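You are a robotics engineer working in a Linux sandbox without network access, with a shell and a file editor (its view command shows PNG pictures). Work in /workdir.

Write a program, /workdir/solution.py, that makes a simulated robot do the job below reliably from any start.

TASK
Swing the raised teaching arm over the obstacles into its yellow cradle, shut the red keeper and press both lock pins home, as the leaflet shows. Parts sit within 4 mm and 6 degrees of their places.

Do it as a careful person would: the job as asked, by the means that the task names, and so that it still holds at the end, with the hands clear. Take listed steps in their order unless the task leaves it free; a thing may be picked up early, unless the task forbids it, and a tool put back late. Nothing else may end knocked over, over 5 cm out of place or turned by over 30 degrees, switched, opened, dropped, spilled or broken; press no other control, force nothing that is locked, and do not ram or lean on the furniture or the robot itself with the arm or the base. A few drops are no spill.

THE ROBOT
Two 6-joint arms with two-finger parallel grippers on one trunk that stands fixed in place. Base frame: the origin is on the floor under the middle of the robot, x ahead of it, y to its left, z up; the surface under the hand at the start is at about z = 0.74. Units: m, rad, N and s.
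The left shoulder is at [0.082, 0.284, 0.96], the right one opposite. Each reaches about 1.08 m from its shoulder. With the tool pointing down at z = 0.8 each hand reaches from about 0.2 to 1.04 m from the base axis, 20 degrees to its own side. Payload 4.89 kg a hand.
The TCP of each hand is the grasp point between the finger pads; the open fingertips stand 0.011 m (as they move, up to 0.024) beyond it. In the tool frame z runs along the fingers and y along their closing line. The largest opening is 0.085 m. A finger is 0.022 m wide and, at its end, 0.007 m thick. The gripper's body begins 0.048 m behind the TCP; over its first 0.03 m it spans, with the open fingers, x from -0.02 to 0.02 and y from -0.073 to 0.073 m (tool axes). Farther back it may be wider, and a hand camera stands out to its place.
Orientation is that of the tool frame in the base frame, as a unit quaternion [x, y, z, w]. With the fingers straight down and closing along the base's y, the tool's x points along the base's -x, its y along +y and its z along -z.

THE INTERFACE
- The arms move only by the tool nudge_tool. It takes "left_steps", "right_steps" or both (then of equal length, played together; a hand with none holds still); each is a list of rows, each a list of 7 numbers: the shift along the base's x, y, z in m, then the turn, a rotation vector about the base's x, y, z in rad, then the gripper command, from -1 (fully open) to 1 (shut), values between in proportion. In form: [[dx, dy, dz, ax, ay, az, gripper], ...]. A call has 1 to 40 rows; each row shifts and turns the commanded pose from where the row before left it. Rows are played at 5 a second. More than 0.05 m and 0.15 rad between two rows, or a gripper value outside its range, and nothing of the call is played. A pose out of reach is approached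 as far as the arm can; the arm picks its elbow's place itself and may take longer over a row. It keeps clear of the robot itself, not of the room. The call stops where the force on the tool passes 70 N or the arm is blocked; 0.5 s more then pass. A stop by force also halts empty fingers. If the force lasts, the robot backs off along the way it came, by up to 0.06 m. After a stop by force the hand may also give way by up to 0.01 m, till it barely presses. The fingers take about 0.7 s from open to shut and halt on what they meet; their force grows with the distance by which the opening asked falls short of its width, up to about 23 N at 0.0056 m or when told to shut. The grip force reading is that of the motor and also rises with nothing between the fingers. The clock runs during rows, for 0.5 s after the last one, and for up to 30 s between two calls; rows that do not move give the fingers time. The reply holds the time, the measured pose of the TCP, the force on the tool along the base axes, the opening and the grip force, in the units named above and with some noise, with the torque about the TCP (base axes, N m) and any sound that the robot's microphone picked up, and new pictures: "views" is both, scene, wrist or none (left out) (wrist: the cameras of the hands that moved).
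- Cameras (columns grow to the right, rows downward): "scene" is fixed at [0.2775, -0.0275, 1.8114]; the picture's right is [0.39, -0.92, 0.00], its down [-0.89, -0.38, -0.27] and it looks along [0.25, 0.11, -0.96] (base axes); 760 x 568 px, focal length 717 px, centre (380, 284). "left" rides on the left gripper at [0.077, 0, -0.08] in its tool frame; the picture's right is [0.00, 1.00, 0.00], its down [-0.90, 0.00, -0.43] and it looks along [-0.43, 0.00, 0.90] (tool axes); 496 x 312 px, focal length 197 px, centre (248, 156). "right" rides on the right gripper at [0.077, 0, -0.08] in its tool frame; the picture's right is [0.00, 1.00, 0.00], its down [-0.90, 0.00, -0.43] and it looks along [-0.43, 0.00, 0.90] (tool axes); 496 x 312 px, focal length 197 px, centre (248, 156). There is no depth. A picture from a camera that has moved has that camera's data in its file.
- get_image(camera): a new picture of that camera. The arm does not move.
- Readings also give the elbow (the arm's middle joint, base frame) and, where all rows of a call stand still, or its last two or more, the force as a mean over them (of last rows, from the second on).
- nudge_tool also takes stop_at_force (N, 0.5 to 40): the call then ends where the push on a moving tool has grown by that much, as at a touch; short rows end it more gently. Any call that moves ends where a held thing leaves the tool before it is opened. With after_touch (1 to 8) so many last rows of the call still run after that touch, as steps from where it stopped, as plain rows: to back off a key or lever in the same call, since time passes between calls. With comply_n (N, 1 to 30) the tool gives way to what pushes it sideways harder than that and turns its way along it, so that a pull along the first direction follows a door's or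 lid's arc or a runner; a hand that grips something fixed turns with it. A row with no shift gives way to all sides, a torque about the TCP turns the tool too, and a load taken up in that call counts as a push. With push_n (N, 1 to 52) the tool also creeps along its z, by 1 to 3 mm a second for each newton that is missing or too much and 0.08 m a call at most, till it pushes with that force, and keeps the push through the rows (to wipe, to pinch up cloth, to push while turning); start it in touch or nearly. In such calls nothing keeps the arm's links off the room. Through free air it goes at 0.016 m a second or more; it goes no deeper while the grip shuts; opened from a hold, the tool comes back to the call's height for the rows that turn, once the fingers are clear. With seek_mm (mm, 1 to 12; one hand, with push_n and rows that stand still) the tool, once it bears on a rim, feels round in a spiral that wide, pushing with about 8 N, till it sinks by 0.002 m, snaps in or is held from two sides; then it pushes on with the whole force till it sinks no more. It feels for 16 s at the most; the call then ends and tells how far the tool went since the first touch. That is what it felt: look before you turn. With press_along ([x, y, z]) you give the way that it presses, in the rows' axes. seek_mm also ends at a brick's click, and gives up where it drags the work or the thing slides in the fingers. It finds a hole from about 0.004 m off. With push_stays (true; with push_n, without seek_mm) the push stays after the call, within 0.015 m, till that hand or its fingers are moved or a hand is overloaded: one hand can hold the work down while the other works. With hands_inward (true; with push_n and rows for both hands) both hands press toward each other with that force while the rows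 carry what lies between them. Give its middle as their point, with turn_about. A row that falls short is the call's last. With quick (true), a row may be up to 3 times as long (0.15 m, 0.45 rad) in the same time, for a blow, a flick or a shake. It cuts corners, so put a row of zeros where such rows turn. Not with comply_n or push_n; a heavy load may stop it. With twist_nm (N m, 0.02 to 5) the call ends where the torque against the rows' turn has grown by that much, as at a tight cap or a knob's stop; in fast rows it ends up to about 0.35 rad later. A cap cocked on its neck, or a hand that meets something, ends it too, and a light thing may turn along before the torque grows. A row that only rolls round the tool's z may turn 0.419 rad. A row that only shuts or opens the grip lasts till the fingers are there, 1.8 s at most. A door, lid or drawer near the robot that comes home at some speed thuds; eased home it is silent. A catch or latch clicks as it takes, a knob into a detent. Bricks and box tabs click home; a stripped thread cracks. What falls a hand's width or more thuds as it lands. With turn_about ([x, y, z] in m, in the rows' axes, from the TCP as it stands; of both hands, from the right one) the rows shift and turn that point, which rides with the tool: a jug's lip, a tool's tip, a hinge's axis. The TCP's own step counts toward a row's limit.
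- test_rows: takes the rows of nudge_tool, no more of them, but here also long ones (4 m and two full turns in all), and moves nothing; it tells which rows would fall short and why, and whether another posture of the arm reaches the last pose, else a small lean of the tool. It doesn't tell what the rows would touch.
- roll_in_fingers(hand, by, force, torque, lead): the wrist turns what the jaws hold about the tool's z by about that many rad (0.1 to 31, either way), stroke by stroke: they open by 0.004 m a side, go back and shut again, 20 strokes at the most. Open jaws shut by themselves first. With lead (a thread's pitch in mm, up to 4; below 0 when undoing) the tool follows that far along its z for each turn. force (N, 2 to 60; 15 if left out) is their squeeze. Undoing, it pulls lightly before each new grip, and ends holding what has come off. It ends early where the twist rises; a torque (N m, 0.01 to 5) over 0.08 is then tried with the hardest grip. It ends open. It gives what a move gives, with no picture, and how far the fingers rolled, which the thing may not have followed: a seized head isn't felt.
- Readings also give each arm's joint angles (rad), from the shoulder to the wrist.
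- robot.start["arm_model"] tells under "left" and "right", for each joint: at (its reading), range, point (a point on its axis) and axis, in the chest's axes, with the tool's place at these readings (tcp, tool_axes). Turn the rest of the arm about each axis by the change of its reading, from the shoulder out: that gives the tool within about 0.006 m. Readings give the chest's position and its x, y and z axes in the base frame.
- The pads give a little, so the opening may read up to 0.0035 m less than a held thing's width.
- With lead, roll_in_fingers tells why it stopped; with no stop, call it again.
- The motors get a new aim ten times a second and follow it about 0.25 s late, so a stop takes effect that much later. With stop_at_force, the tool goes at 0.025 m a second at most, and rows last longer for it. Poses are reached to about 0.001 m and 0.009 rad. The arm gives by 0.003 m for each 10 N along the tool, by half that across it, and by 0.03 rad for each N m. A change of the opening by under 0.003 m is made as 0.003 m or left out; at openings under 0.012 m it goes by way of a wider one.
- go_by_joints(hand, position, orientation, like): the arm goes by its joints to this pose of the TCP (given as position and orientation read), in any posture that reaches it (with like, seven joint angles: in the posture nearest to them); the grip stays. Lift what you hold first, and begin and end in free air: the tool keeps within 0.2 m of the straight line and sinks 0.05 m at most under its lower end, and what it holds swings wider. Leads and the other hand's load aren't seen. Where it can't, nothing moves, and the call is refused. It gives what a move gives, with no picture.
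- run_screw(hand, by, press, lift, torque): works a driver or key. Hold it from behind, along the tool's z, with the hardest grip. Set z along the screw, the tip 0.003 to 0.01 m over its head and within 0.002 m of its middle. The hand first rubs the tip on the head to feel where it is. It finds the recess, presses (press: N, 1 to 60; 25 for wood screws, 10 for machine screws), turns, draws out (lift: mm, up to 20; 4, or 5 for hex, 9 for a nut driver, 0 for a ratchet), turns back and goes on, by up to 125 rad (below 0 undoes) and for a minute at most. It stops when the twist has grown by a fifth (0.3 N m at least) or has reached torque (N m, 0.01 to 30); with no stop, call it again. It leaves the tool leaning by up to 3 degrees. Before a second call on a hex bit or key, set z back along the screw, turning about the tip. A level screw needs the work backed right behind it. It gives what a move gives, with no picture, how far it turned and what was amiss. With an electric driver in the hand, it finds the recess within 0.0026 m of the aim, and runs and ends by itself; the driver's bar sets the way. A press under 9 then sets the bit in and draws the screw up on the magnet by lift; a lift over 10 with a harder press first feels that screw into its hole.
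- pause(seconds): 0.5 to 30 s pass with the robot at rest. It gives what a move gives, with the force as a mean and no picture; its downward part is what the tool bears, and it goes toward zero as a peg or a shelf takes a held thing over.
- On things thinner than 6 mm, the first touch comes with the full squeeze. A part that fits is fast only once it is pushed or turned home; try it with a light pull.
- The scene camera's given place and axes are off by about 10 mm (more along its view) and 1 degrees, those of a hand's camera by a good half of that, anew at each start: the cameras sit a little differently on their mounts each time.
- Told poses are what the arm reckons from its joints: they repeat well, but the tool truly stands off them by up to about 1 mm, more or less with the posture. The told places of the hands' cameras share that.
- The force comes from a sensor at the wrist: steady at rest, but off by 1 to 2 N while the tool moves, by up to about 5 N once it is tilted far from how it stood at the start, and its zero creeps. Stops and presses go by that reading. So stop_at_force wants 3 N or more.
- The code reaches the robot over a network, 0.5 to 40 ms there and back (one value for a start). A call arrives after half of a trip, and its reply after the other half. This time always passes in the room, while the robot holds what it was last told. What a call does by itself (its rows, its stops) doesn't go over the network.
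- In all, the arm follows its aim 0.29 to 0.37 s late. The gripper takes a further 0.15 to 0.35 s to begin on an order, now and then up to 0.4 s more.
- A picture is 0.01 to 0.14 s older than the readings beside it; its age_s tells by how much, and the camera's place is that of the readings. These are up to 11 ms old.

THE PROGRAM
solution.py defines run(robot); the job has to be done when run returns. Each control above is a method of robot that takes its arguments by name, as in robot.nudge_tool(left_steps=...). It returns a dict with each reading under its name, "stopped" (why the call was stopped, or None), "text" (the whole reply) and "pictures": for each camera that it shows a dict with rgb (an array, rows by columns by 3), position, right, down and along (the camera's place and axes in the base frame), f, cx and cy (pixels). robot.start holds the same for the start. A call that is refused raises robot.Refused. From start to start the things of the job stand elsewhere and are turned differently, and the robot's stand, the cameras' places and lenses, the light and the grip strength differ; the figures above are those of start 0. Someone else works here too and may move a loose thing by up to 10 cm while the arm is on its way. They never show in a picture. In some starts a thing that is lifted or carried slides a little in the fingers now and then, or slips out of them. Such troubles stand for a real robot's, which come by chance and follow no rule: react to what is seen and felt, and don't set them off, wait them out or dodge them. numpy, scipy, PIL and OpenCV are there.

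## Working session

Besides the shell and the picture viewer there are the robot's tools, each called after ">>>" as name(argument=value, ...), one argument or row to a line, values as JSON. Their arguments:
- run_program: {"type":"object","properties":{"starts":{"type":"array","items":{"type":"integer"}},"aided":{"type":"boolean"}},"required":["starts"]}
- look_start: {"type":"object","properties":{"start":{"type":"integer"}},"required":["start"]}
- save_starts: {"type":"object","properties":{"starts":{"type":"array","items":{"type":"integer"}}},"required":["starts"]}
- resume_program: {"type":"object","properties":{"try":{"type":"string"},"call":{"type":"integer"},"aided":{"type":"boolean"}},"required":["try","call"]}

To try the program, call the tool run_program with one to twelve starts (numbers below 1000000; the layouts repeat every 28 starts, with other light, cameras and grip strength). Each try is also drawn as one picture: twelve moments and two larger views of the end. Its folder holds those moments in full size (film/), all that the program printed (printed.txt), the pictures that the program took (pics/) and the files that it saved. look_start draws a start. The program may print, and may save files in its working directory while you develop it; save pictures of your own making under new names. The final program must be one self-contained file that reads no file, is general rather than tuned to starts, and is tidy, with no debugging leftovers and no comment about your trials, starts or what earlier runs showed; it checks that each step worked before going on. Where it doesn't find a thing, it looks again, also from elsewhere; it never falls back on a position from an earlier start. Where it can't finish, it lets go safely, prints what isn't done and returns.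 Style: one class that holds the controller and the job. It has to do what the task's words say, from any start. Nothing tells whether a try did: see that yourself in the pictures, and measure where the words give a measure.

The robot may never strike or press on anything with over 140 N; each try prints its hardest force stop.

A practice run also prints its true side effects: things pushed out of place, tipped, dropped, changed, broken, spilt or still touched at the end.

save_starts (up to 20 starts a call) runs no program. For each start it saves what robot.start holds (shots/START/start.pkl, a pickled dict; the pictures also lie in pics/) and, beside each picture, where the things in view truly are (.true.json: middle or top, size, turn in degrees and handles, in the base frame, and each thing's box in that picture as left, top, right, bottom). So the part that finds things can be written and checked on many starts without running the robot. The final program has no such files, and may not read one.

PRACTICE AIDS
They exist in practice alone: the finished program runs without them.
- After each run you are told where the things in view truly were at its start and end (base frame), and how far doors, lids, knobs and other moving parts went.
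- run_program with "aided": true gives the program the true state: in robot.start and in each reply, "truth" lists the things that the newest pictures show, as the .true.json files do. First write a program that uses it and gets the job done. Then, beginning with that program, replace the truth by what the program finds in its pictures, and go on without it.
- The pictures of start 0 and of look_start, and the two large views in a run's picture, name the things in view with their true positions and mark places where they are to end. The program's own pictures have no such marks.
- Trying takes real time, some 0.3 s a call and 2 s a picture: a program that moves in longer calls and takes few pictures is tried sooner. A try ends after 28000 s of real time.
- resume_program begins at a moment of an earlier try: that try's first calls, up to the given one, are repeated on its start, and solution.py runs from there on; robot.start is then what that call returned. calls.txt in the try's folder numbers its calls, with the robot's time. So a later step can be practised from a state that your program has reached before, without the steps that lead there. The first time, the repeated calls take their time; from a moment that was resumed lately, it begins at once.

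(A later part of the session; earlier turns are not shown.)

>>> resume_program(
  try="020_start74",
  call=272,
  aided=true,
)

```text
start 74: the program ran to its end; ended at 579 s after 58 calls; force stops 0; side effects: none; picture: runs/022_start74/film.png
truly, at the start (base frame, m): lock pin middle [0.563, 0.275, 0.763], turned 133.0 degrees; lock pin middle [0.612, -0.316, 0.763], turned -60.0 degrees; teaching arm hand middle [0.439, 0.132, 0.909], turned to -42.0 degrees (shut 0.0, open -42.0); teaching arm forearm middle [0.476, 0.03, 0.906], turned to 28.0 degrees (shut 0.0, open 28.0); keeper bar middle [0.556, -0.32, 0.832], turned to 90.0 degrees (shut 0.0, open 90.0); teaching arm upper link middle [0.507, -0.055, 0.869], turned to 16.0 degrees (shut 0.0, open 16.0); pin holder middle [0.54, 0.21, 0.753], turned -90.0 degrees; leaflet middle [0.805, -0.155, 0.873], turned -95.0 degrees; pin holder middle [0.54, -0.51, 0.753], turned -90.0 degrees; wooden pillar middle [0.35, 0.04, 0.782], turned -110.0 degrees; teaching arm turntable middle [0.524, -0.088, 0.786], turned to -160.0 degrees (shut 0.0, open -160.0); masking tape middle [0.8, -0.59, 0.752], turned -83.0 degrees
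truly, at the end (base frame, m): lock pin middle [0.464, -0.09, 0.777], turned 138.0 degrees; lock pin middle [0.498, -0.318, 0.833], turned -128.0 degrees; pin holder middle [0.54, 0.21, 0.753], turned -90.0 degrees; pin holder middle [0.54, -0.51, 0.753], turned -90.0 degrees; wooden pillar middle [0.35, 0.04, 0.782], turned -110.0 degrees
truly, parts that move: teaching arm hand turns from 0 (shut) to -42 (open) degrees: -42 at the start, -42.5 to -0 on the way, -0.5 at the end; teaching arm forearm turns from 0 (shut) to 28 (open) degrees: 28 at the start, -1.4 to 28.4 on the way, -1.3 at the end; keeper bar turns from 0 (shut) to 90 (open) degrees: 90 at the start, -0 to 90 on the way, -0 at the end; teaching arm upper link turns from 0 (shut) to 16 (open) degrees: 16 at the start, 1 to 16.2 on the way, 1 at the end; teaching arm turntable turns from 0 (shut) to -160 (open) degrees: -160 at the start, -160 to 0.4 on the way, 0.1 at the end
```

>>> resume_program(
  try="020_start92",
  call=312,
  aided=true,
)

```text
start 92: the program ran to its end; ended at 576 s after 15 calls; force stops 0; side effects: arm pin is still touched; picture: runs/023_start92/film.png
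truly, at the start (base frame, m): lock pin middle [0.758, 0.405, 0.763], turned -135.0 degrees; lock pin middle [0.597, -0.317, 0.763], turned -176.0 degrees; teaching arm hand middle [0.589, 0.232, 0.909], turned to -42.0 degrees (shut 0.0, open -42.0); teaching arm forearm middle [0.626, 0.13, 0.906], turned to 28.0 degrees (shut 0.0, open 28.0); keeper bar middle [0.706, -0.22, 0.832], turned to 90.0 degrees (shut 0.0, open 90.0); teaching arm upper link middle [0.657, 0.045, 0.869], turned to 16.0 degrees (shut 0.0, open 16.0); wooden pillar middle [0.5, 0.14, 0.782], turned -110.0 degrees; pin holder middle [0.69, -0.41, 0.753], turned -90.0 degrees; pin holder middle [0.69, 0.31, 0.753], turned -90.0 degrees; marker cone middle [0.49, 0.02, 0.792], turned -78.0 degrees; teaching arm turntable middle [0.674, 0.012, 0.786], turned to -160.0 degrees (shut 0.0, open -160.0); leaflet middle [0.859, -0.105, 0.873], turned -90.0 degrees; green cylinder middle [0.5, -0.1, 0.775], turned -90.0 degrees
truly, at the end (base frame, m): lock pin middle [0.614, 0.01, 0.777], turned 10.0 degrees; lock pin middle [0.67, -0.174, 0.856], turned -173.0 degrees; teaching arm forearm middle [0.67, -0.123, 0.836], turned to -0.9 degrees (shut 0.0, open 28.0); keeper bar middle [0.704, -0.218, 0.832], turned to 0.0 degrees (shut 0.0, open 90.0); teaching arm hand middle [0.67, -0.22, 0.81], turned to 1.7 degrees (shut 0.0, open -42.0); teaching arm upper link middle [0.67, -0.042, 0.857], turned to 0.0 degrees (shut 0.0, open 16.0); leaflet middle [0.859, -0.105, 0.873], turned -90.0 degrees; teaching arm turntable middle [0.666, 0.01, 0.786], turned to -0.0 degrees (shut 0.0, open -160.0); green cylinder middle [0.5, -0.1, 0.775], turned -90.0 degrees; pin holder middle [0.69, -0.41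, 0.753], turned -90.0 degrees; marker cone middle [0.49, 0.02, 0.792], turned -78.0 degrees; wooden pillar middle [0.5, 0.14, 0.782], turned -110.0 degrees; masking tape middle [0.95, -0.49, 0.752], turned -83.0 degrees
truly, parts that move: teaching arm hand turns from 0 (shut) to -42 (open) degrees: -42 at the start, -42.5 to 2 on the way, 1.7 at the end; teaching arm forearm turns from 0 (shut) to 28 (open) degrees: 28 at the start, -1 to 29.2 on the way, -0.9 at the end; keeper bar turns from 0 (shut) to 90 (open) degrees: 90 at the start, -0 to 90 on the way, 0 at the end; teaching arm upper link turns from 0 (shut) to 16 (open) degrees: 16 at the start, 0 to 16.4 on the way, 0 at the end; teaching arm turntable turns from 0 (shut) to -160 (open) degrees: -160 at the start, -160 to 0.3 on the way, -0 at the end
```

```bash
cd /workdir && python w/log.py 021 022 023 | cut -c1-700
```

```text
021_start34 pick insert put_aside pick insert put_aside pick insert <held 5.9,18.9,60> d6.2 d14.4 press !snap#69 |DONE |calls 78 pics 12 cpu 27
022_start74 pick insert put_aside pick insert <held -6.7,19.2,-60> d7.5 d14.9 press !snap#49 |DONE |calls 58 pics 9 cpu 7
023_start92 pick insert put_aside |Traceback (most recent call last): |File "solution.py", line 1566, in run |try: J.run() |~~~~~^^ |File "solution.py", line 1576, in _run |s.carry_out(lambda: s.lock('keeper'), 10); s.withdraw(); print('DONE') |~~~~~~~~~~~^^^^^^^^^^^^^^^^^^^^^^^^^^^^^^ |File "solution.py", line 1480, in carry_out |if step(): |~~~~^^ |File "solution.py", line 1576, in <lambda> |s.carry_out(lambda: s.lock('keeper'), 10); s.withdraw(); print('DONE') |~~~~~~^^^^^^^^^^ |File "solution.py", line 1534, in g |if show is None: print('>>', name, *[x for x in a if isinstance(x, (str, int, float))]); return f(s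, *a, **k) |~^^^^^^^^^^^^ |File "solution.py", line 1432, in lock |if name no
```

```bash
cd /workdir && tail -40 runs/023_start92/log.txt 2>/dev/null; ls runs | tail -5; ls runs/023_start92; wc -l src/*.py
```

```text
   #11 570s r [2.8, -183.4, 126.7] lean [2.0, 1.0] yaw 63.0 F [-0.5, -0.2, 0.3] gap 27.1  [-0.0, 0.1, -0.9, 1.6, 0.0] ([3.0, 3.0, 48.0], 31)
   #12 571s r [3.0, -182.7, 117.2] lean [2.0, 1.0] yaw 63.0 F [0.0, 0.0, 0.4] gap 27.1  [-0.0, 0.1, -0.9, 1.6, 0.0] ([3.0, 3.0, 39.0], 31)
   #13 572s r [2.7, -182.2, 111.9] lean [2.0, 1.0] yaw 63.0 F [-0.5, 0.0, 0.2] gap 27.1  [-0.0, 0.1, -0.9, 1.6, 0.0] ([3.0, 3.0, 33.0], 31)
   #14 574s r [2.5, -181.8, 113.3] lean [2.0, 1.0] yaw 63.0 F [-1.9, 1.2, 3.0] gap 18.5  [-0.0, 0.0, -0.9, 1.7, 0.0] ([3.0, 2.0, 35.0], 22)
   #15 576s r [3.4, -182.8, 151.0] lean [2.0, 1.0] yaw 63.0 F [-0.2, 0.0, -0.2] gap 18.0  [-0.0, 0.0, -0.9, 1.7, 0.0] ([3.0, 1.0, 36.0], 19)
>> insert keeper
>> put_aside
Traceback (most recent call last):
  File "solution.py", line 1566, in run
    try: J.run()
         ~~~~~^^
  File "solution.py", line 1576, in _run
    s.carry_out(lambda: s.lock('keeper'), 10); s.withdraw(); print('DONE')
    ~~~~~~~~~~~^^^^^^^^^^^^^^^^^^^^^^^^^^^^^^
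  File "solution.py", line 1480, in carry_out
    if step():
       ~~~~^^
  File "solution.py", line 1576, in <lambda>
    s.carry_out(lambda: s.lock('keeper'), 10); s.withdraw(); print('DONE')
                        ~~~~~~^^^^^^^^^^
  File "solution.py", line 1534, in g
    if show is None: print('>>', name, *[x for x in a if isinstance(x, (str, int, float))]); return f(s, *a, **k)
                                                                                                    ~^^^^^^^^^^^^
  File "solution.py", line 1432, in lock
    if name not in self.things and not (self.pick(self.pin_for(hole), hole) and self.insert(hole)):
                                                                                ~~~~~~~~~~~^^^^^^
  File "solution.py", line 1534, in g
    if show is None: print('>>', name, *[x for x in a if isinstance(x, (str, int, float))]); return f(s, *a, **k)
                                                                                                    ~^^^^^^^^^^^^
  File "solution.py", line 1368, in insert
    self.put_aside()
    ~~~~~~~~~~~~~~^^
  File "solution.py", line 1534, in g
    if show is None: print('>>', name, *[x for x in a if isinstance(x, (str, int, float))]); return f(s, *a, **k)
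                                                                                                    ~^^^^^^^^^^^^
  File "solution.py", line 1354, in put_aside
    raise RuntimeError("there is no free place for the pin")
RuntimeError: there is no free place for the pin

calls 15 pics 3 cpu 24
020_start85
020_start92
021_start34
022_start74
023_start92
calls.txt
film
film.png
log.txt
pics
printed.txt
solution.py
views.pkl
  285 src/a_head.py
  492 src/b_see.py
  199 src/c_plan.py
  530 src/d_job.py
 1506 total
```

```bash
cd /workdir && cat src/d_job.py
```

```text
    # ------------------------------------------------------------ getting to know the scene

    def over_plate(self, hand, x, y, z, yaw=0, lean=0):
        """A pose to look from, over a point of the plate's frame or as near to it as the arm reaches."""
        pose = pose_of(place(self.plate[hand], (x, y, z)), turn("z", yaw) @ turn("y", -lean) @ DOWN)
        return min((shift(-back) @ pose for back in np.arange(0, 0.2, 0.02)),
                   key=lambda option: self.effort(hand, option) == np.inf)

    def find_fixture(self):
        """Look from high above with both hands, from more places till fixture and leaflet show."""
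        views = []
        for x, y, yaw in ((0.52, 0.25, 0), (0.68, 0.2, 40), (0.42, 0.35, -30), (0.6, 0.35, 0)):
            for hand, side in SIDES.items():
                self.hand = hand
                high = shift(z=TABLE + 0.38 - self.aim[hand][2, 3]) @ self.aim[hand]
                self.follow([high, shift(x, side * y, TABLE + 0.38) @ turn("z", side * yaw) @ DOWN])
                views.append(self.look())
            if self.spot_fixture(views) and self.spot_leaflet(views):
                return views
        raise RuntimeError("the teaching arm and its leaflet are not to be seen")

    def survey(self):
        """Fit the fixture and each camera's mount to views from far to near, then find all else."""
        self.joints, self.mount = np.array(RAISED), dict.fromkeys(SIDES, NOMINAL_MOUNT)
        views, quality = self.find_fixture(), []
        for hand, side in (("right", -1), ("left", 1)):
            self.hand = OTHER[hand]
            self.use(hand)
            stations = [(-0.08, -0.11 + 0.05 * side, 0.27), (-0.04, -0.115, 0.17, -70), (-0.07, -0.115, 0.17, 0, 20),
                        (-0.04, -0.115, 0.17, 70), (0.0, -0.07 + 0.33 * side, 0.3)]
            for pose in (self.over_plate(hand, *station) for station in stations):
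                if self.effort(hand, pose) < np.inf:
                    self.travel(pose)
                    views.append(self.look())
                    own = [view for view in views if view.hand == hand]
                    self.fit_fixture(own, 0.02, 3, (4, 1, 1, 1, 6), 0.006, reaches=(10, 6, 3))
            quality.append(self.fit_fixture(own, 0.01, 2, 2, 0.006, reaches=(3, 2)))
        self.spot_leaflet(views)
        self.note_bystanders(views)
        self.note_pins(views)
        if min(quality) > 0.6 and self.pins_missing():
            self.search_pins(self.frames()["hand"][:3, 3])
        return min(quality) > 0.6

    def search_pins(self, near):
        """Look the table over, beginning near a point, till no pin is missing."""
        def room(hand, pose):
            return self.room(hand, [pose], self.gap[hand], self.scene())

        places = sorted(product((-0.1, 0.06), (0.35, 0.12, -0.12, -0.3, -0.48), (0.25,)),
                        key=lambda point: norm(place(self.plate[self.hand], point)[:2] - near[:2]))
        stations = [(*point, yaw) for some in (places[:4], places[4:]) for yaw in (0, 90, -90) for point in some]
        views, known = [], self.loose_pins()
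        for station in stations:
            poses = {hand: self.over_plate(hand, *station) for hand in SIDES}
            options = [(self.effort(hand, pose) + (hand != self.hand), (hand, pose)) for hand, pose in poses.items()]
            choice = self.choose(options, room, 0.015, 0.02)
            if choice:
                self.use(choice[0])
                self.travel(choice[1])
                views.append(self.look())
                self.note_pins(views[-12:], known)
                if len(views) > 2 and not self.pins_missing():
                    return

    # ------------------------------------------------------------ the joints of the fixture

    def course(self, joint, goal):
        """The joint angles on the way of one joint to its goal."""
        end = self.joints.copy()
        end[joint] = goal
        return np.linspace(self.joints, end, max(int(abs(goal - self.joints[joint]) / 4), 20) + 1)

    def plan_drive(self, joint, course):
        """The hand and grasp that can follow most of a course, and how much of it."""
        link, point, gap = HANDLES[joint]
        frames = [self.frames(angles)[link] for angles in course]
        options = []
        for hand, lean, yaw in product(SIDES, (0, -18, 18), (0, 180)):
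            grasp = shift(*point) @ turn("y", lean) @ turn("z", yaw) @ DOWN @ shift(z=-0.007)
            efforts = [self.effort(hand, frame @ grasp) + self.effort(hand, self.way_in(frame @ grasp)[0])
                       for frame in frames]
            count = int(np.argmax(np.isinf(efforts + [np.inf])))
            if count > 3:
                cost = np.mean(efforts[:count]) / 2 + 0.5 * (hand != self.hand) + 20 * (1 - count / len(course))
                options.append((cost, (hand, grasp, count)))

        def room(hand, grasp, count):
            return min(self.room(hand, self.way_in(frames[index] @ grasp), gap, self.scene(course[index]))
                       for index in np.linspace(0, count - 1, 6).astype(int))

        plan = self.choose(options, room, 0.002, 0.004)
        if plan is None:
            raise RuntimeError(f"no hand can get at the {link}")
        return plan

    def drive(self, joint, goal):
        """Take a joint by its handle, lead it toward the goal, let go and see where it stands."""
        link, _, gap = HANDLES[joint]
        course = self.course(joint, goal)
        hand, grasp, count = self.plan_drive(joint, course)
        self.use(hand)
        lining_up = joint in (ELBOW, SHOULDER)
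        if lining_up:
            course[1:, TURNTABLE] = -self.skew[hand]
        poses = [self.frames(angles)[link] @ grasp for angles in course[:count]]
        self.set_gap(gap)
        self.travel(poses[0] @ shift(z=-0.04))
        self.unmeasured = joint
        self.glide(poses[0])
        self.set_gap(0.0)
        if not 0.012 < self.opening() < 0.043:
            raise InterruptedError(f"the fingers missed the {link}")
        lag = np.zeros(3)
        try:
            for leg in np.array_split(poses, min(count, 6)) + [poses[-1:]] * 2:
                self.follow([shift(*lag) @ pose for pose in leg], loaded=True)
                if joint != KEEPER:
                    lag = np.clip(lag + 0.7 * (leg[-1] - self.tool())[:3, 3], -0.003, 0.003)
        finally:
            self.joints = course[np.argmin([apart(pose, self.tool()) for pose in poses])]
        self.let_go(gap, 0.045)
        self.measure()
        if lining_up:
            self.skew[hand] = np.clip(self.skew[hand] + 0.7 * self.joints[TURNTABLE], -0.7, 0.7)

    def measure(self):
        """Look at the fixture and fit its joint angles anew, above all the one that was moved."""
        target = place(self.frames()["hand"], (0.03, 0, 0)) + (0, 0, 0.03)
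        joint, views = self.unmeasured, []
        for depth in (0.09, 0.16):
            views += self.look_at(target, [self.hand] if views else tuple(SIDES), depth)
            if len(views) > 2:
                self.spot_joint(views, joint, np.linspace(-0.3, 1.2, 75) * RAISED[joint])
            self.fit_fixture(views, 0.0005, 0.1, (2, 2, 3, 4, 5), reaches=(12, 6, 3, 2))
            if self.fit_fixture(views, links=("hand", HANDLES[joint][0]), reaches=(2,)) > 0.5:
                self.unmeasured = None
                return
        raise InterruptedError("the teaching arm doesn't stand as expected")

    def short_of(self, pin, course):
        """The first part of a course, on which the moving links keep clear of a pin."""
        cloud = pin_cloud(pin)
        near = [self.distance(cloud, self.scene(angles, ["plate", *self.things])) < 0.004 for angles in course[1:]]
        return course[:1 + np.argmax(near + [True])]

    def swing(self):
        """Turn the raised arm over the obstacles till it is above the cradle.

        A pin that the turntable would knock over, or that the parked arm would hem in, is put
        aside first, or as soon as the arm has left enough room over it.
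        """
        course, goal = self.course(TURNTABLE, 0.0), 0.0
        for name in self.loose_pins():
            pin = self.things[name].pose
            free = self.short_of(pin, course)
            if len(free) == len(course) and self.plan_pick(pin, self.scene(PARKED, [name]), least=0.005):
                continue
            halts = (angles[TURNTABLE] for least in (0.006, 0.0025) for angles in free[::len(free) // 7 + 1]
                     if self.plan_pick(pin, self.scene(angles, [name]), least=least))
            halt = next(halts, None)
            if halt == self.joints[TURNTABLE]:
                if self.pick(name):
                    self.put_aside()
                return False
            if halt is not None:
                goal = min(goal, halt)
        self.drive(TURNTABLE, goal)
        return abs(self.joints[TURNTABLE]) < 1.5

    def lower(self):
        """Straighten the wrist, then the elbow, then lower the shoulder: one of them in each call."""
        crooked = [joint for joint, within in ((WRIST, 2.0), (ELBOW, 2.5)) if abs(self.joints[joint]) > within]
        if self.joints[SHOULDER] < 8 and (crooked or abs(self.joints[TURNTABLE]) > 0.5):
            self.drive(SHOULDER, RAISED[SHOULDER])
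        elif crooked:
            joint = crooked[0]
            self.drive(joint, -1.2 * np.sign(self.joints[WRIST]) if joint == WRIST else 0.0)
        else:
            self.drive(SHOULDER, -0.15 - 0.64 * self.joints[ELBOW] - 0.25 * self.joints[WRIST])
        seat, link = (place(self.frames(angles)["hand"], HANDLES[WRIST][1]) for angles in (PARKED, self.joints))
        return link[2] - seat[2] < 0.0017 and norm(link - seat) < 0.0035 and abs(self.joints[:KEEPER]).max() < 4

    def shut_keeper(self):
        self.drive(KEEPER, -2.5)
        return abs(self.joints[KEEPER]) < 1.0

    # ------------------------------------------------------------ the pins

    def hole(self, name, depth):
        """The pose of a pin whose tip is so deep in a hole."""
        return shift(*place(self.plate[self.hand], HOLES[name])) @ shift(z=PIN_TIP - depth)

    def plan_put(self, hand, held, pin, scene):
        """The best tool pose for leaving a held pin upright at a pose, turned about its axis at will."""
        poses = [pin @ turn("z", yaw) @ inv(held) for yaw in range(0, 360, 15)]
        choice = self.choose([(self.effort(hand, pose), (pose,)) for pose in poses],
                             lambda pose: self.room(hand, self.way_in(pose) + [shift(z=0.04) @ pose], PIN_GAP, scene),
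                             0.002, 0.006)
        return choice and choice[0]

    def plan_pick(self, pin, scene, hole=None, least=0.0025):
        """The best hand, grasp (in the pin's frame) and hold, such that the pin can then go into the hole."""
        lying = abs(pin[2, 2]) < 0.5
        holds = TRUE_HOLDS + MAKESHIFT_HOLDS if pin[2, 2] < 0.99 and not hole else TRUE_HOLDS

        @lru_cache(maxsize=None)
        def fits_hole(hand, index):
            return not hole or self.plan_put(hand, holds[index][1], self.hole(hole, 0.012), scene) is not None

        def room(hand, grasp, index):
            gap = holds[index][2]
            if self.room(hand, [pin @ grasp], gap, scene) < least or not fits_hole(hand, index):
                return -1.0
            return self.room(hand, self.way_in(pin @ grasp), gap, scene)

        options = []
        for hand, spin, index in product(SIDES, range(0, 360, 180 if lying else 15), range(len(holds))):
            cost, held, _ = holds[index]
            grasp = turn("z", spin) @ inv(held)
            askew = np.degrees(np.arccos(-held[2, 2])) / 45 if hole else 0
            if not 0 < cost < 1 or pin[2, 3] - self.table() < 0.03:
                options.append((cost + askew + self.effort(hand, pin @ grasp) + 0.3 * (hand != self.hand),
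                                (hand, grasp, index)))
        choice = self.choose(options, room, least, 0.009)
        return choice and (*choice[:2], *holds[choice[2]][1:])

    def inspect(self, name, hands):
        """Look closely at a loose pin. False if it isn't where it was thought to be."""
        target = self.things[name].pose[:3, 3]
        views = self.look_at(target, hands)
        del self.things[name]
        heads = sorted(self.new_heads(views), key=lambda head: norm(head - target))
        near = [head for head in heads[:1] if norm(head - target) < 0.03]
        if any(self.identify_pin(name, head, views) for head in near + self.reddest_near(target, views)):
            return True
        self.things.pop(name, None)
        if heads and not near:
            self.put_pin(name, shift(*heads[0]))
        else:
            self.phantoms.append(target)
            self.search_pins(target)
        return False

    def pick(self, name, hole=None):
        """Take up a loose pin, if it can be done in a way that suits the hole. False if it isn't got."""
        def plan():
            pin, scene = self.things[name].pose, self.scene(without=[name])
            return (self.plan_pick(pin, scene, hole) or self.plan_pick(pin, scene)
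                    or hole and self.plan_pick(pin, self.pared(scene), least=0.0005))

        choice = plan()
        if not self.inspect(name, choice[:1] if choice else tuple(SIDES)):
            return False
        choice = plan()
        if choice is None:
            if hole:
                self.sweep(name)
            return False
        hand, grasp, held, gap = choice
        pin = self.things[name].pose
        self.use(hand)
        self.set_gap(gap)
        self.travel(pin @ grasp @ shift(z=-0.036))
        view, level = self.look(), np.abs(pin[2, :3]) < 0.7
        if self.in_sight(self.scene(without=[name]), self.camera(view)[:3, 3], place(pin, PIN_POINTS)).mean() > 0.6:
            quality, pin = self.fit_pin(name, pin, [view], 0.002 * level)
            if quality < 0.4:
                self.blocked.append(pin @ grasp)
                return False
        self.glide(pin @ grasp)
        self.set_gap(0.0)
        width = self.opening()
        if not (abs(width - 2 * PIN_RADIUS) < 0.003 if is_true_hold(held) else width > 0.006):
            self.blocked.append(pin @ grasp)
            self.let_go(gap)
            return False
        del self.things[name]
        self.held = pose_of(place(inv(self.tool()), pin[:3, 3]) * (1, 0, 1), held)
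        lifted = shift(z=0.004) @ self.tool()
        if pin[2, 2] > 0.9:
            lifted = shift(z=0.012) @ lifted
        self.follow([lifted, lifted @ shift(z=-0.034)], pace=0.008)
        return True

    def elbow_room(self, point, scene):
        """How far from everything a point is, and the air above it."""
        column = [(*point[:2], point[2] + z, 0) for z in (0.0, 0.06, 0.12)]
        return self.distance(np.array(column), scene, 0.09, plate_counts=1.5)

    def plan_sweep(self, pin, scene):
        """A hand, a pose of its shut fingers behind a pin and a stroke that pushes the pin into the open."""
        cloud, middle = place(pin, PIN_POINTS), place(pin, (0, 0, -0.004))

        def clearance(moved):
            return self.distance(pin_cloud(shift(*moved[:2], 0.002) @ pin), scene, 0.001, plate_counts=1)

        options = []
        for heading, length in product(np.radians(range(0, 360, 20)), (0.02, 0.045)):
            way = np.array([np.cos(heading), np.sin(heading), 0])
            if min(clearance(share * length * way) for share in (0.25, 0.5, 0.75, 1)) < clearance((0, 0)) - 0.002:
                continue
            lane = cloud[abs(np.cross(cloud - middle, way)[:, 2]) < 0.015]
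            cost, stroke = -60 * self.elbow_room(middle + length * way, scene), (length + 0.004) * way
            for yaw, lean, roll in product(range(0, 360, 30), (0, 25, -25, 55, -55), (0, 25, -25)):
                pose = shift(*middle) @ turn("z", yaw) @ turn("y", lean) @ turn("x", roll) @ DOWN @ shift(z=-FINGERTIP)
                tips = place(pose, box((-0.011, 0.011), (-0.008, 0.008), (FINGERTIP - 0.01, FINGERTIP)))
                back = ((tips @ way).max() - (lane @ way).min() + 0.004) * way
                pose = shift(*-back) @ shift(z=pin[2, 3] - 0.006 - tips[:, 2].min()) @ pose
                if pose[:3, 2] @ way > -0.3:
                    options += [(cost + self.effort(hand, pose), (hand, pose, stroke)) for hand in SIDES]

        def room(hand, pose, stroke):
            poses = [shift(*share * stroke) @ pose for share in (0, 0.5, 1)]
            if self.room(hand, poses[:1], 0.0, scene) < 0.002:
                return -1.0
            return self.room(hand, poses + self.way_in(poses[0]) + self.way_in(poses[-1]), 0.0, scene)

        return self.choose(options, room, 0.002, 0.004)

    def sweep(self, name):
        """Push a pin that no hand can grasp some way out of its corner."""
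        pin, scene = self.things[name].pose, self.scene(without=[name])
        choice = self.plan_sweep(pin, scene) or self.plan_sweep(pin, self.pared(scene))
        if choice is None:
            raise RuntimeError("a pin lies where no hand can get at it")
        hand, pose, stroke = choice
        self.use(hand)
        self.set_gap(0.0)
        self.travel(pose @ shift(z=-0.036))
        self.glide(pose)
        self.follow([shift(*stroke) @ pose], pace=0.002, stop_at_force=5)
        self.blocked.append(pose)
        self.put_pin(name, shift(*(self.tool() - pose)[:2, 3]) @ pin)
        self.let_go(0.0)

    def free_spots(self):
        """Points on the table that stay clear when the teaching arm is parked, each with its room."""
        scene = self.scene() + self.scene(PARKED, self.things)
        for x, y in product(np.arange(-0.12, 0.1, 0.03), np.arange(-0.45, 0.37, 0.03)):
            spot = place(self.plate[self.hand], (x, y, 0))
            space = self.elbow_room(spot, scene)
            if space > 0.035 and np.hypot(x, y) > 0.11:
                yield spot, space

    def resting(self, height, tilt, gap):
        """The most upright tool pose that rests the held pin on the origin with the hand off the ground."""
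        poses = [shift(z=height) @ turn("y", tilt) @ turn("z", spin) @ inv(self.held) for spin in range(0, 360, 5)]
        cloud = gripper_cloud(round(1000 * gap))
        lifts = [max(0.001 - (place(pose, cloud[:, :3])[:, 2] - cloud[:, 3]).min(), 0) for pose in poses]
        lift, pose = min(zip(lifts, poses), key=lambda pair: 100 * pair[0] + pair[1][2, 2])
        return shift(z=lift) @ pose

    def put_aside(self):
        """Leave the held pin nearby where it can be taken up well again, if possible standing."""
        gap = max(self.opening() + 0.012, PIN_GAP)
        stances = [(3, self.resting(PIN_RADIUS, 90, gap))]
        if is_true_hold(self.held):
            stances.append((0, self.resting(PIN_TIP, 0, gap)))
        options = []
        for (spot, space), (cost, stance), yaw in product(self.free_spots(), stances, range(0, 360, 30)):
            pose = shift(*spot) @ turn("z", yaw) @ stance
            way = norm(step_between(self.aim[self.hand], pose) * (10, 10, 10, 0.3, 0.3, 0.3))
            options.append((cost + self.effort(self.hand, pose) + way - 20 * space, (pose,)))
        hole = next(hole for hole in HOLES if hole + " pin" not in self.things)
        scene, parked = self.scene(), self.scene(PARKED)

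        def room(pose):
            return self.room(self.hand, self.way_in(pose) + [shift(z=0.04) @ pose], gap, scene)

        def room_if_handy(pose):
            space = room(pose)
            return space if space > 0.003 and self.plan_pick(levelled(pose @ self.held), parked, hole, 0.005) else -1.0

        choice = self.choose(options, room_if_handy, 0.003, 0.003) or self.choose(options, room, 0.001, 0.003)
        if choice is None:
            raise RuntimeError("there is no free place for the pin")
        self.travel(shift(z=0.025) @ choice[0])
        self.follow([shift(z=-0.005) @ choice[0]], pace=0.0008, stop_at_force=3)
        self.follow([shift(z=0.0005) @ self.tool()])
        self.add_loose_pin(self.tool() @ self.held)
        self.let_go(gap)

    def depth_in(self, hole):
        return (self.hole(hole, 0) - self.tool() @ self.held)[2, 3]

    def insert(self, hole):
        """Set the held pin into a hole. Where its tip lands on the rim, look again and try next to it."""
        pose = self.plan_put(self.hand, self.held, self.hole(hole, 0.012), self.scene())
        if pose is None or not is_true_hold(self.held):
            self.put_aside()
            return False
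        upright = pose @ self.held

        def tool_at(depth, aside=(0.0, 0.0)):
            return pose_of(self.hole(hole, depth)[:3, 3], upright) @ shift(*aside) @ inv(self.held)

        self.travel(tool_at(-0.022))
        for offset in 0.001 * np.array(FEELING):
            self.check_held()
            self.glide(tool_at(-0.007, offset))
            for force in (4, 5):
                if self.depth_in(hole) < 0.0035:
                    self.follow([tool_at(0.018, offset)], pace=0.001, stop_at_force=force)
            if self.depth_in(hole) > 0.0035:
                break
            self.follow([shift(z=0.01) @ self.tool(), tool_at(-0.022)], pace=0.004)
        else:
            self.put_aside()
            return False
        circle = np.array([(np.cos(angle), np.sin(angle)) for angle in range(23)] + [(0, 0)])
        for radius in (0.0008, 0.0015, 0.0022):
            if self.depth_in(hole) < 0.011:
                depths = np.linspace(self.depth_in(hole), 0.018, len(circle))
                self.follow(list(map(tool_at, depths, offset + radius * circle)), stop_at_force=12)
        self.put_pin(hole + " pin", self.hole(hole, self.depth_in(hole)))
        self.let_go(PIN_GAP)
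        return True

    def press(self, hole):
        """Press a pin home with the shut fingers; its height under them tells whether it is."""
        name, scene = hole + " pin", self.scene(without=[hole + " pin"])
        under_tips = shift(z=FINGERTIP + PIN_TOP) @ DOWN
        for hand in (self.hand, OTHER[self.hand]):
            self.use(hand)
            pose = self.plan_put(hand, under_tips, self.hole(hole, PIN_SHANK), scene)
            if pose is not None:
                break
        else:
            raise RuntimeError("there is no room to press the pin")
        self.travel(shift(z=0.035) @ pose)
        self.set_gap(0.0)
        self.follow([shift(z=0.018) @ pose], pace=0.005, stop_at_force=10)
        self.follow([shift(z=-0.012) @ pose], pace=0.001, stop_at_force=26)
        proud = self.tool()[2, 3] - pose[2, 3]
        self.follow([shift(z=0.03) @ pose], pace=0.01)
        self.set_gap(PIN_GAP)
        self.put_pin(name, self.hole(hole, PIN_SHANK - max(proud, 0)))
        return -0.004 < proud < 0.0015

    def pin_for(self, hole):
        """The loose pin to fetch for a hole: one that is in its way, else the one on its side."""
        home = self.hole(hole, PIN_SHANK)[:3, 3]
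        if not self.loose_pins():
            self.search_pins(home)
        if not self.loose_pins():
            raise RuntimeError("no lock pin is to be seen")
        its_side = home - np.mean([self.hole(other, PIN_SHANK)[:3, 3] for other in HOLES], axis=0)
        offsets = {name: self.things[name].pose[:3, 3] - home for name in self.loose_pins()}
        return max(offsets, key=lambda name: (norm(offsets[name]) < 0.05, offsets[name] @ its_side))

    def lock(self, hole):
        """Fetch a pin, set it into the hole and press it home: as far as this call gets."""
        name = hole + " pin"
        if name not in self.things and not (self.pick(self.pin_for(hole), hole) and self.insert(hole)):
            return False
        felt_home = self.press(hole) or self.press(hole)
        views = self.look_at(self.hole(hole, 0)[:3, 3], depth=0.06)
        home = self.hole(hole, PIN_SHANK)[:3, 3]
        quality, seen = self.fit_pin(name, self.things[name].pose, views, (0.001, 0.001, 0.003))
        if felt_home and norm(seen[:3, 3] - home) < 0.003:
            return True
        if quality < 0.4 or seen[2, 3] - home[2] > 0.009:
            del self.things[name]
            self.add_loose_pin(seen)
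        return False

    # ------------------------------------------------------------ the job

    def recover(self):
        """Get the working hand empty and into free air, and see what has become of its work."""
        if self.held is None:
            self.release()
        elif self.opening() > 0.004:
            self.follow([shift(z=0.02) @ self.tool()], pace=0.01)
            self.put_aside()
        else:
            self.held = None
            self.follow([shift(z=0.04) @ self.tool()], pace=0.01)
            self.set_gap(PIN_GAP)
            self.search_pins(self.tool()[:3, 3])
        if self.unmeasured is not None:
            self.measure()

    def withdraw(self):
        """Set down what the hand may still hold, let go and clear the fixture."""
        if self.held is not None:
            self.held = None
            self.follow([shift(z=self.table() - self.tool()[2, 3]) @ self.tool()], pace=0.002, stop_at_force=3)
        if self.gap[self.hand] == 0:
            self.release()
        if self.plate:
            self.travel(self.waiting_place(self.hand))

    def carry_out(self, step, tries):
        """Repeat a step till it reports that it is done."""
        in_trouble = False
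        for _ in range(tries):
            try:
                if in_trouble:
                    self.recover()
                in_trouble = False
                if step():
                    return
            except (InterruptedError, self.robot.Refused) as trouble:
                print(f"Trying again, as {trouble}.")
                in_trouble = True
        raise RuntimeError(f"it didn't work in {tries} tries")

    def run(self):
        steps = [("finding the teaching arm", self.survey, 3),
                 ("swinging it over the cradle", self.swing, 12),
                 ("lowering it into the cradle", self.lower, 16),
                 ("shutting the keeper", self.shut_keeper, 6),
                 ("locking the turntable", lambda: self.lock("turntable"), 14),
                 ("locking the keeper", lambda: self.lock("keeper"), 14)]
        try:
            while steps:
                self.carry_out(*steps[0][1:])
                steps.pop(0)
            print("The teaching arm is parked and locked.")
        except (RuntimeError, InterruptedError, self.robot.Refused) as trouble:
            print(f"Giving up, as {trouble}. Not done: {', '.join(name for name, _, _ in steps)}.")
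        with suppress(InterruptedError, self.robot.Refused):
            self.withdraw()


def run(robot):
    ParkTeachingArm(robot).run()
```

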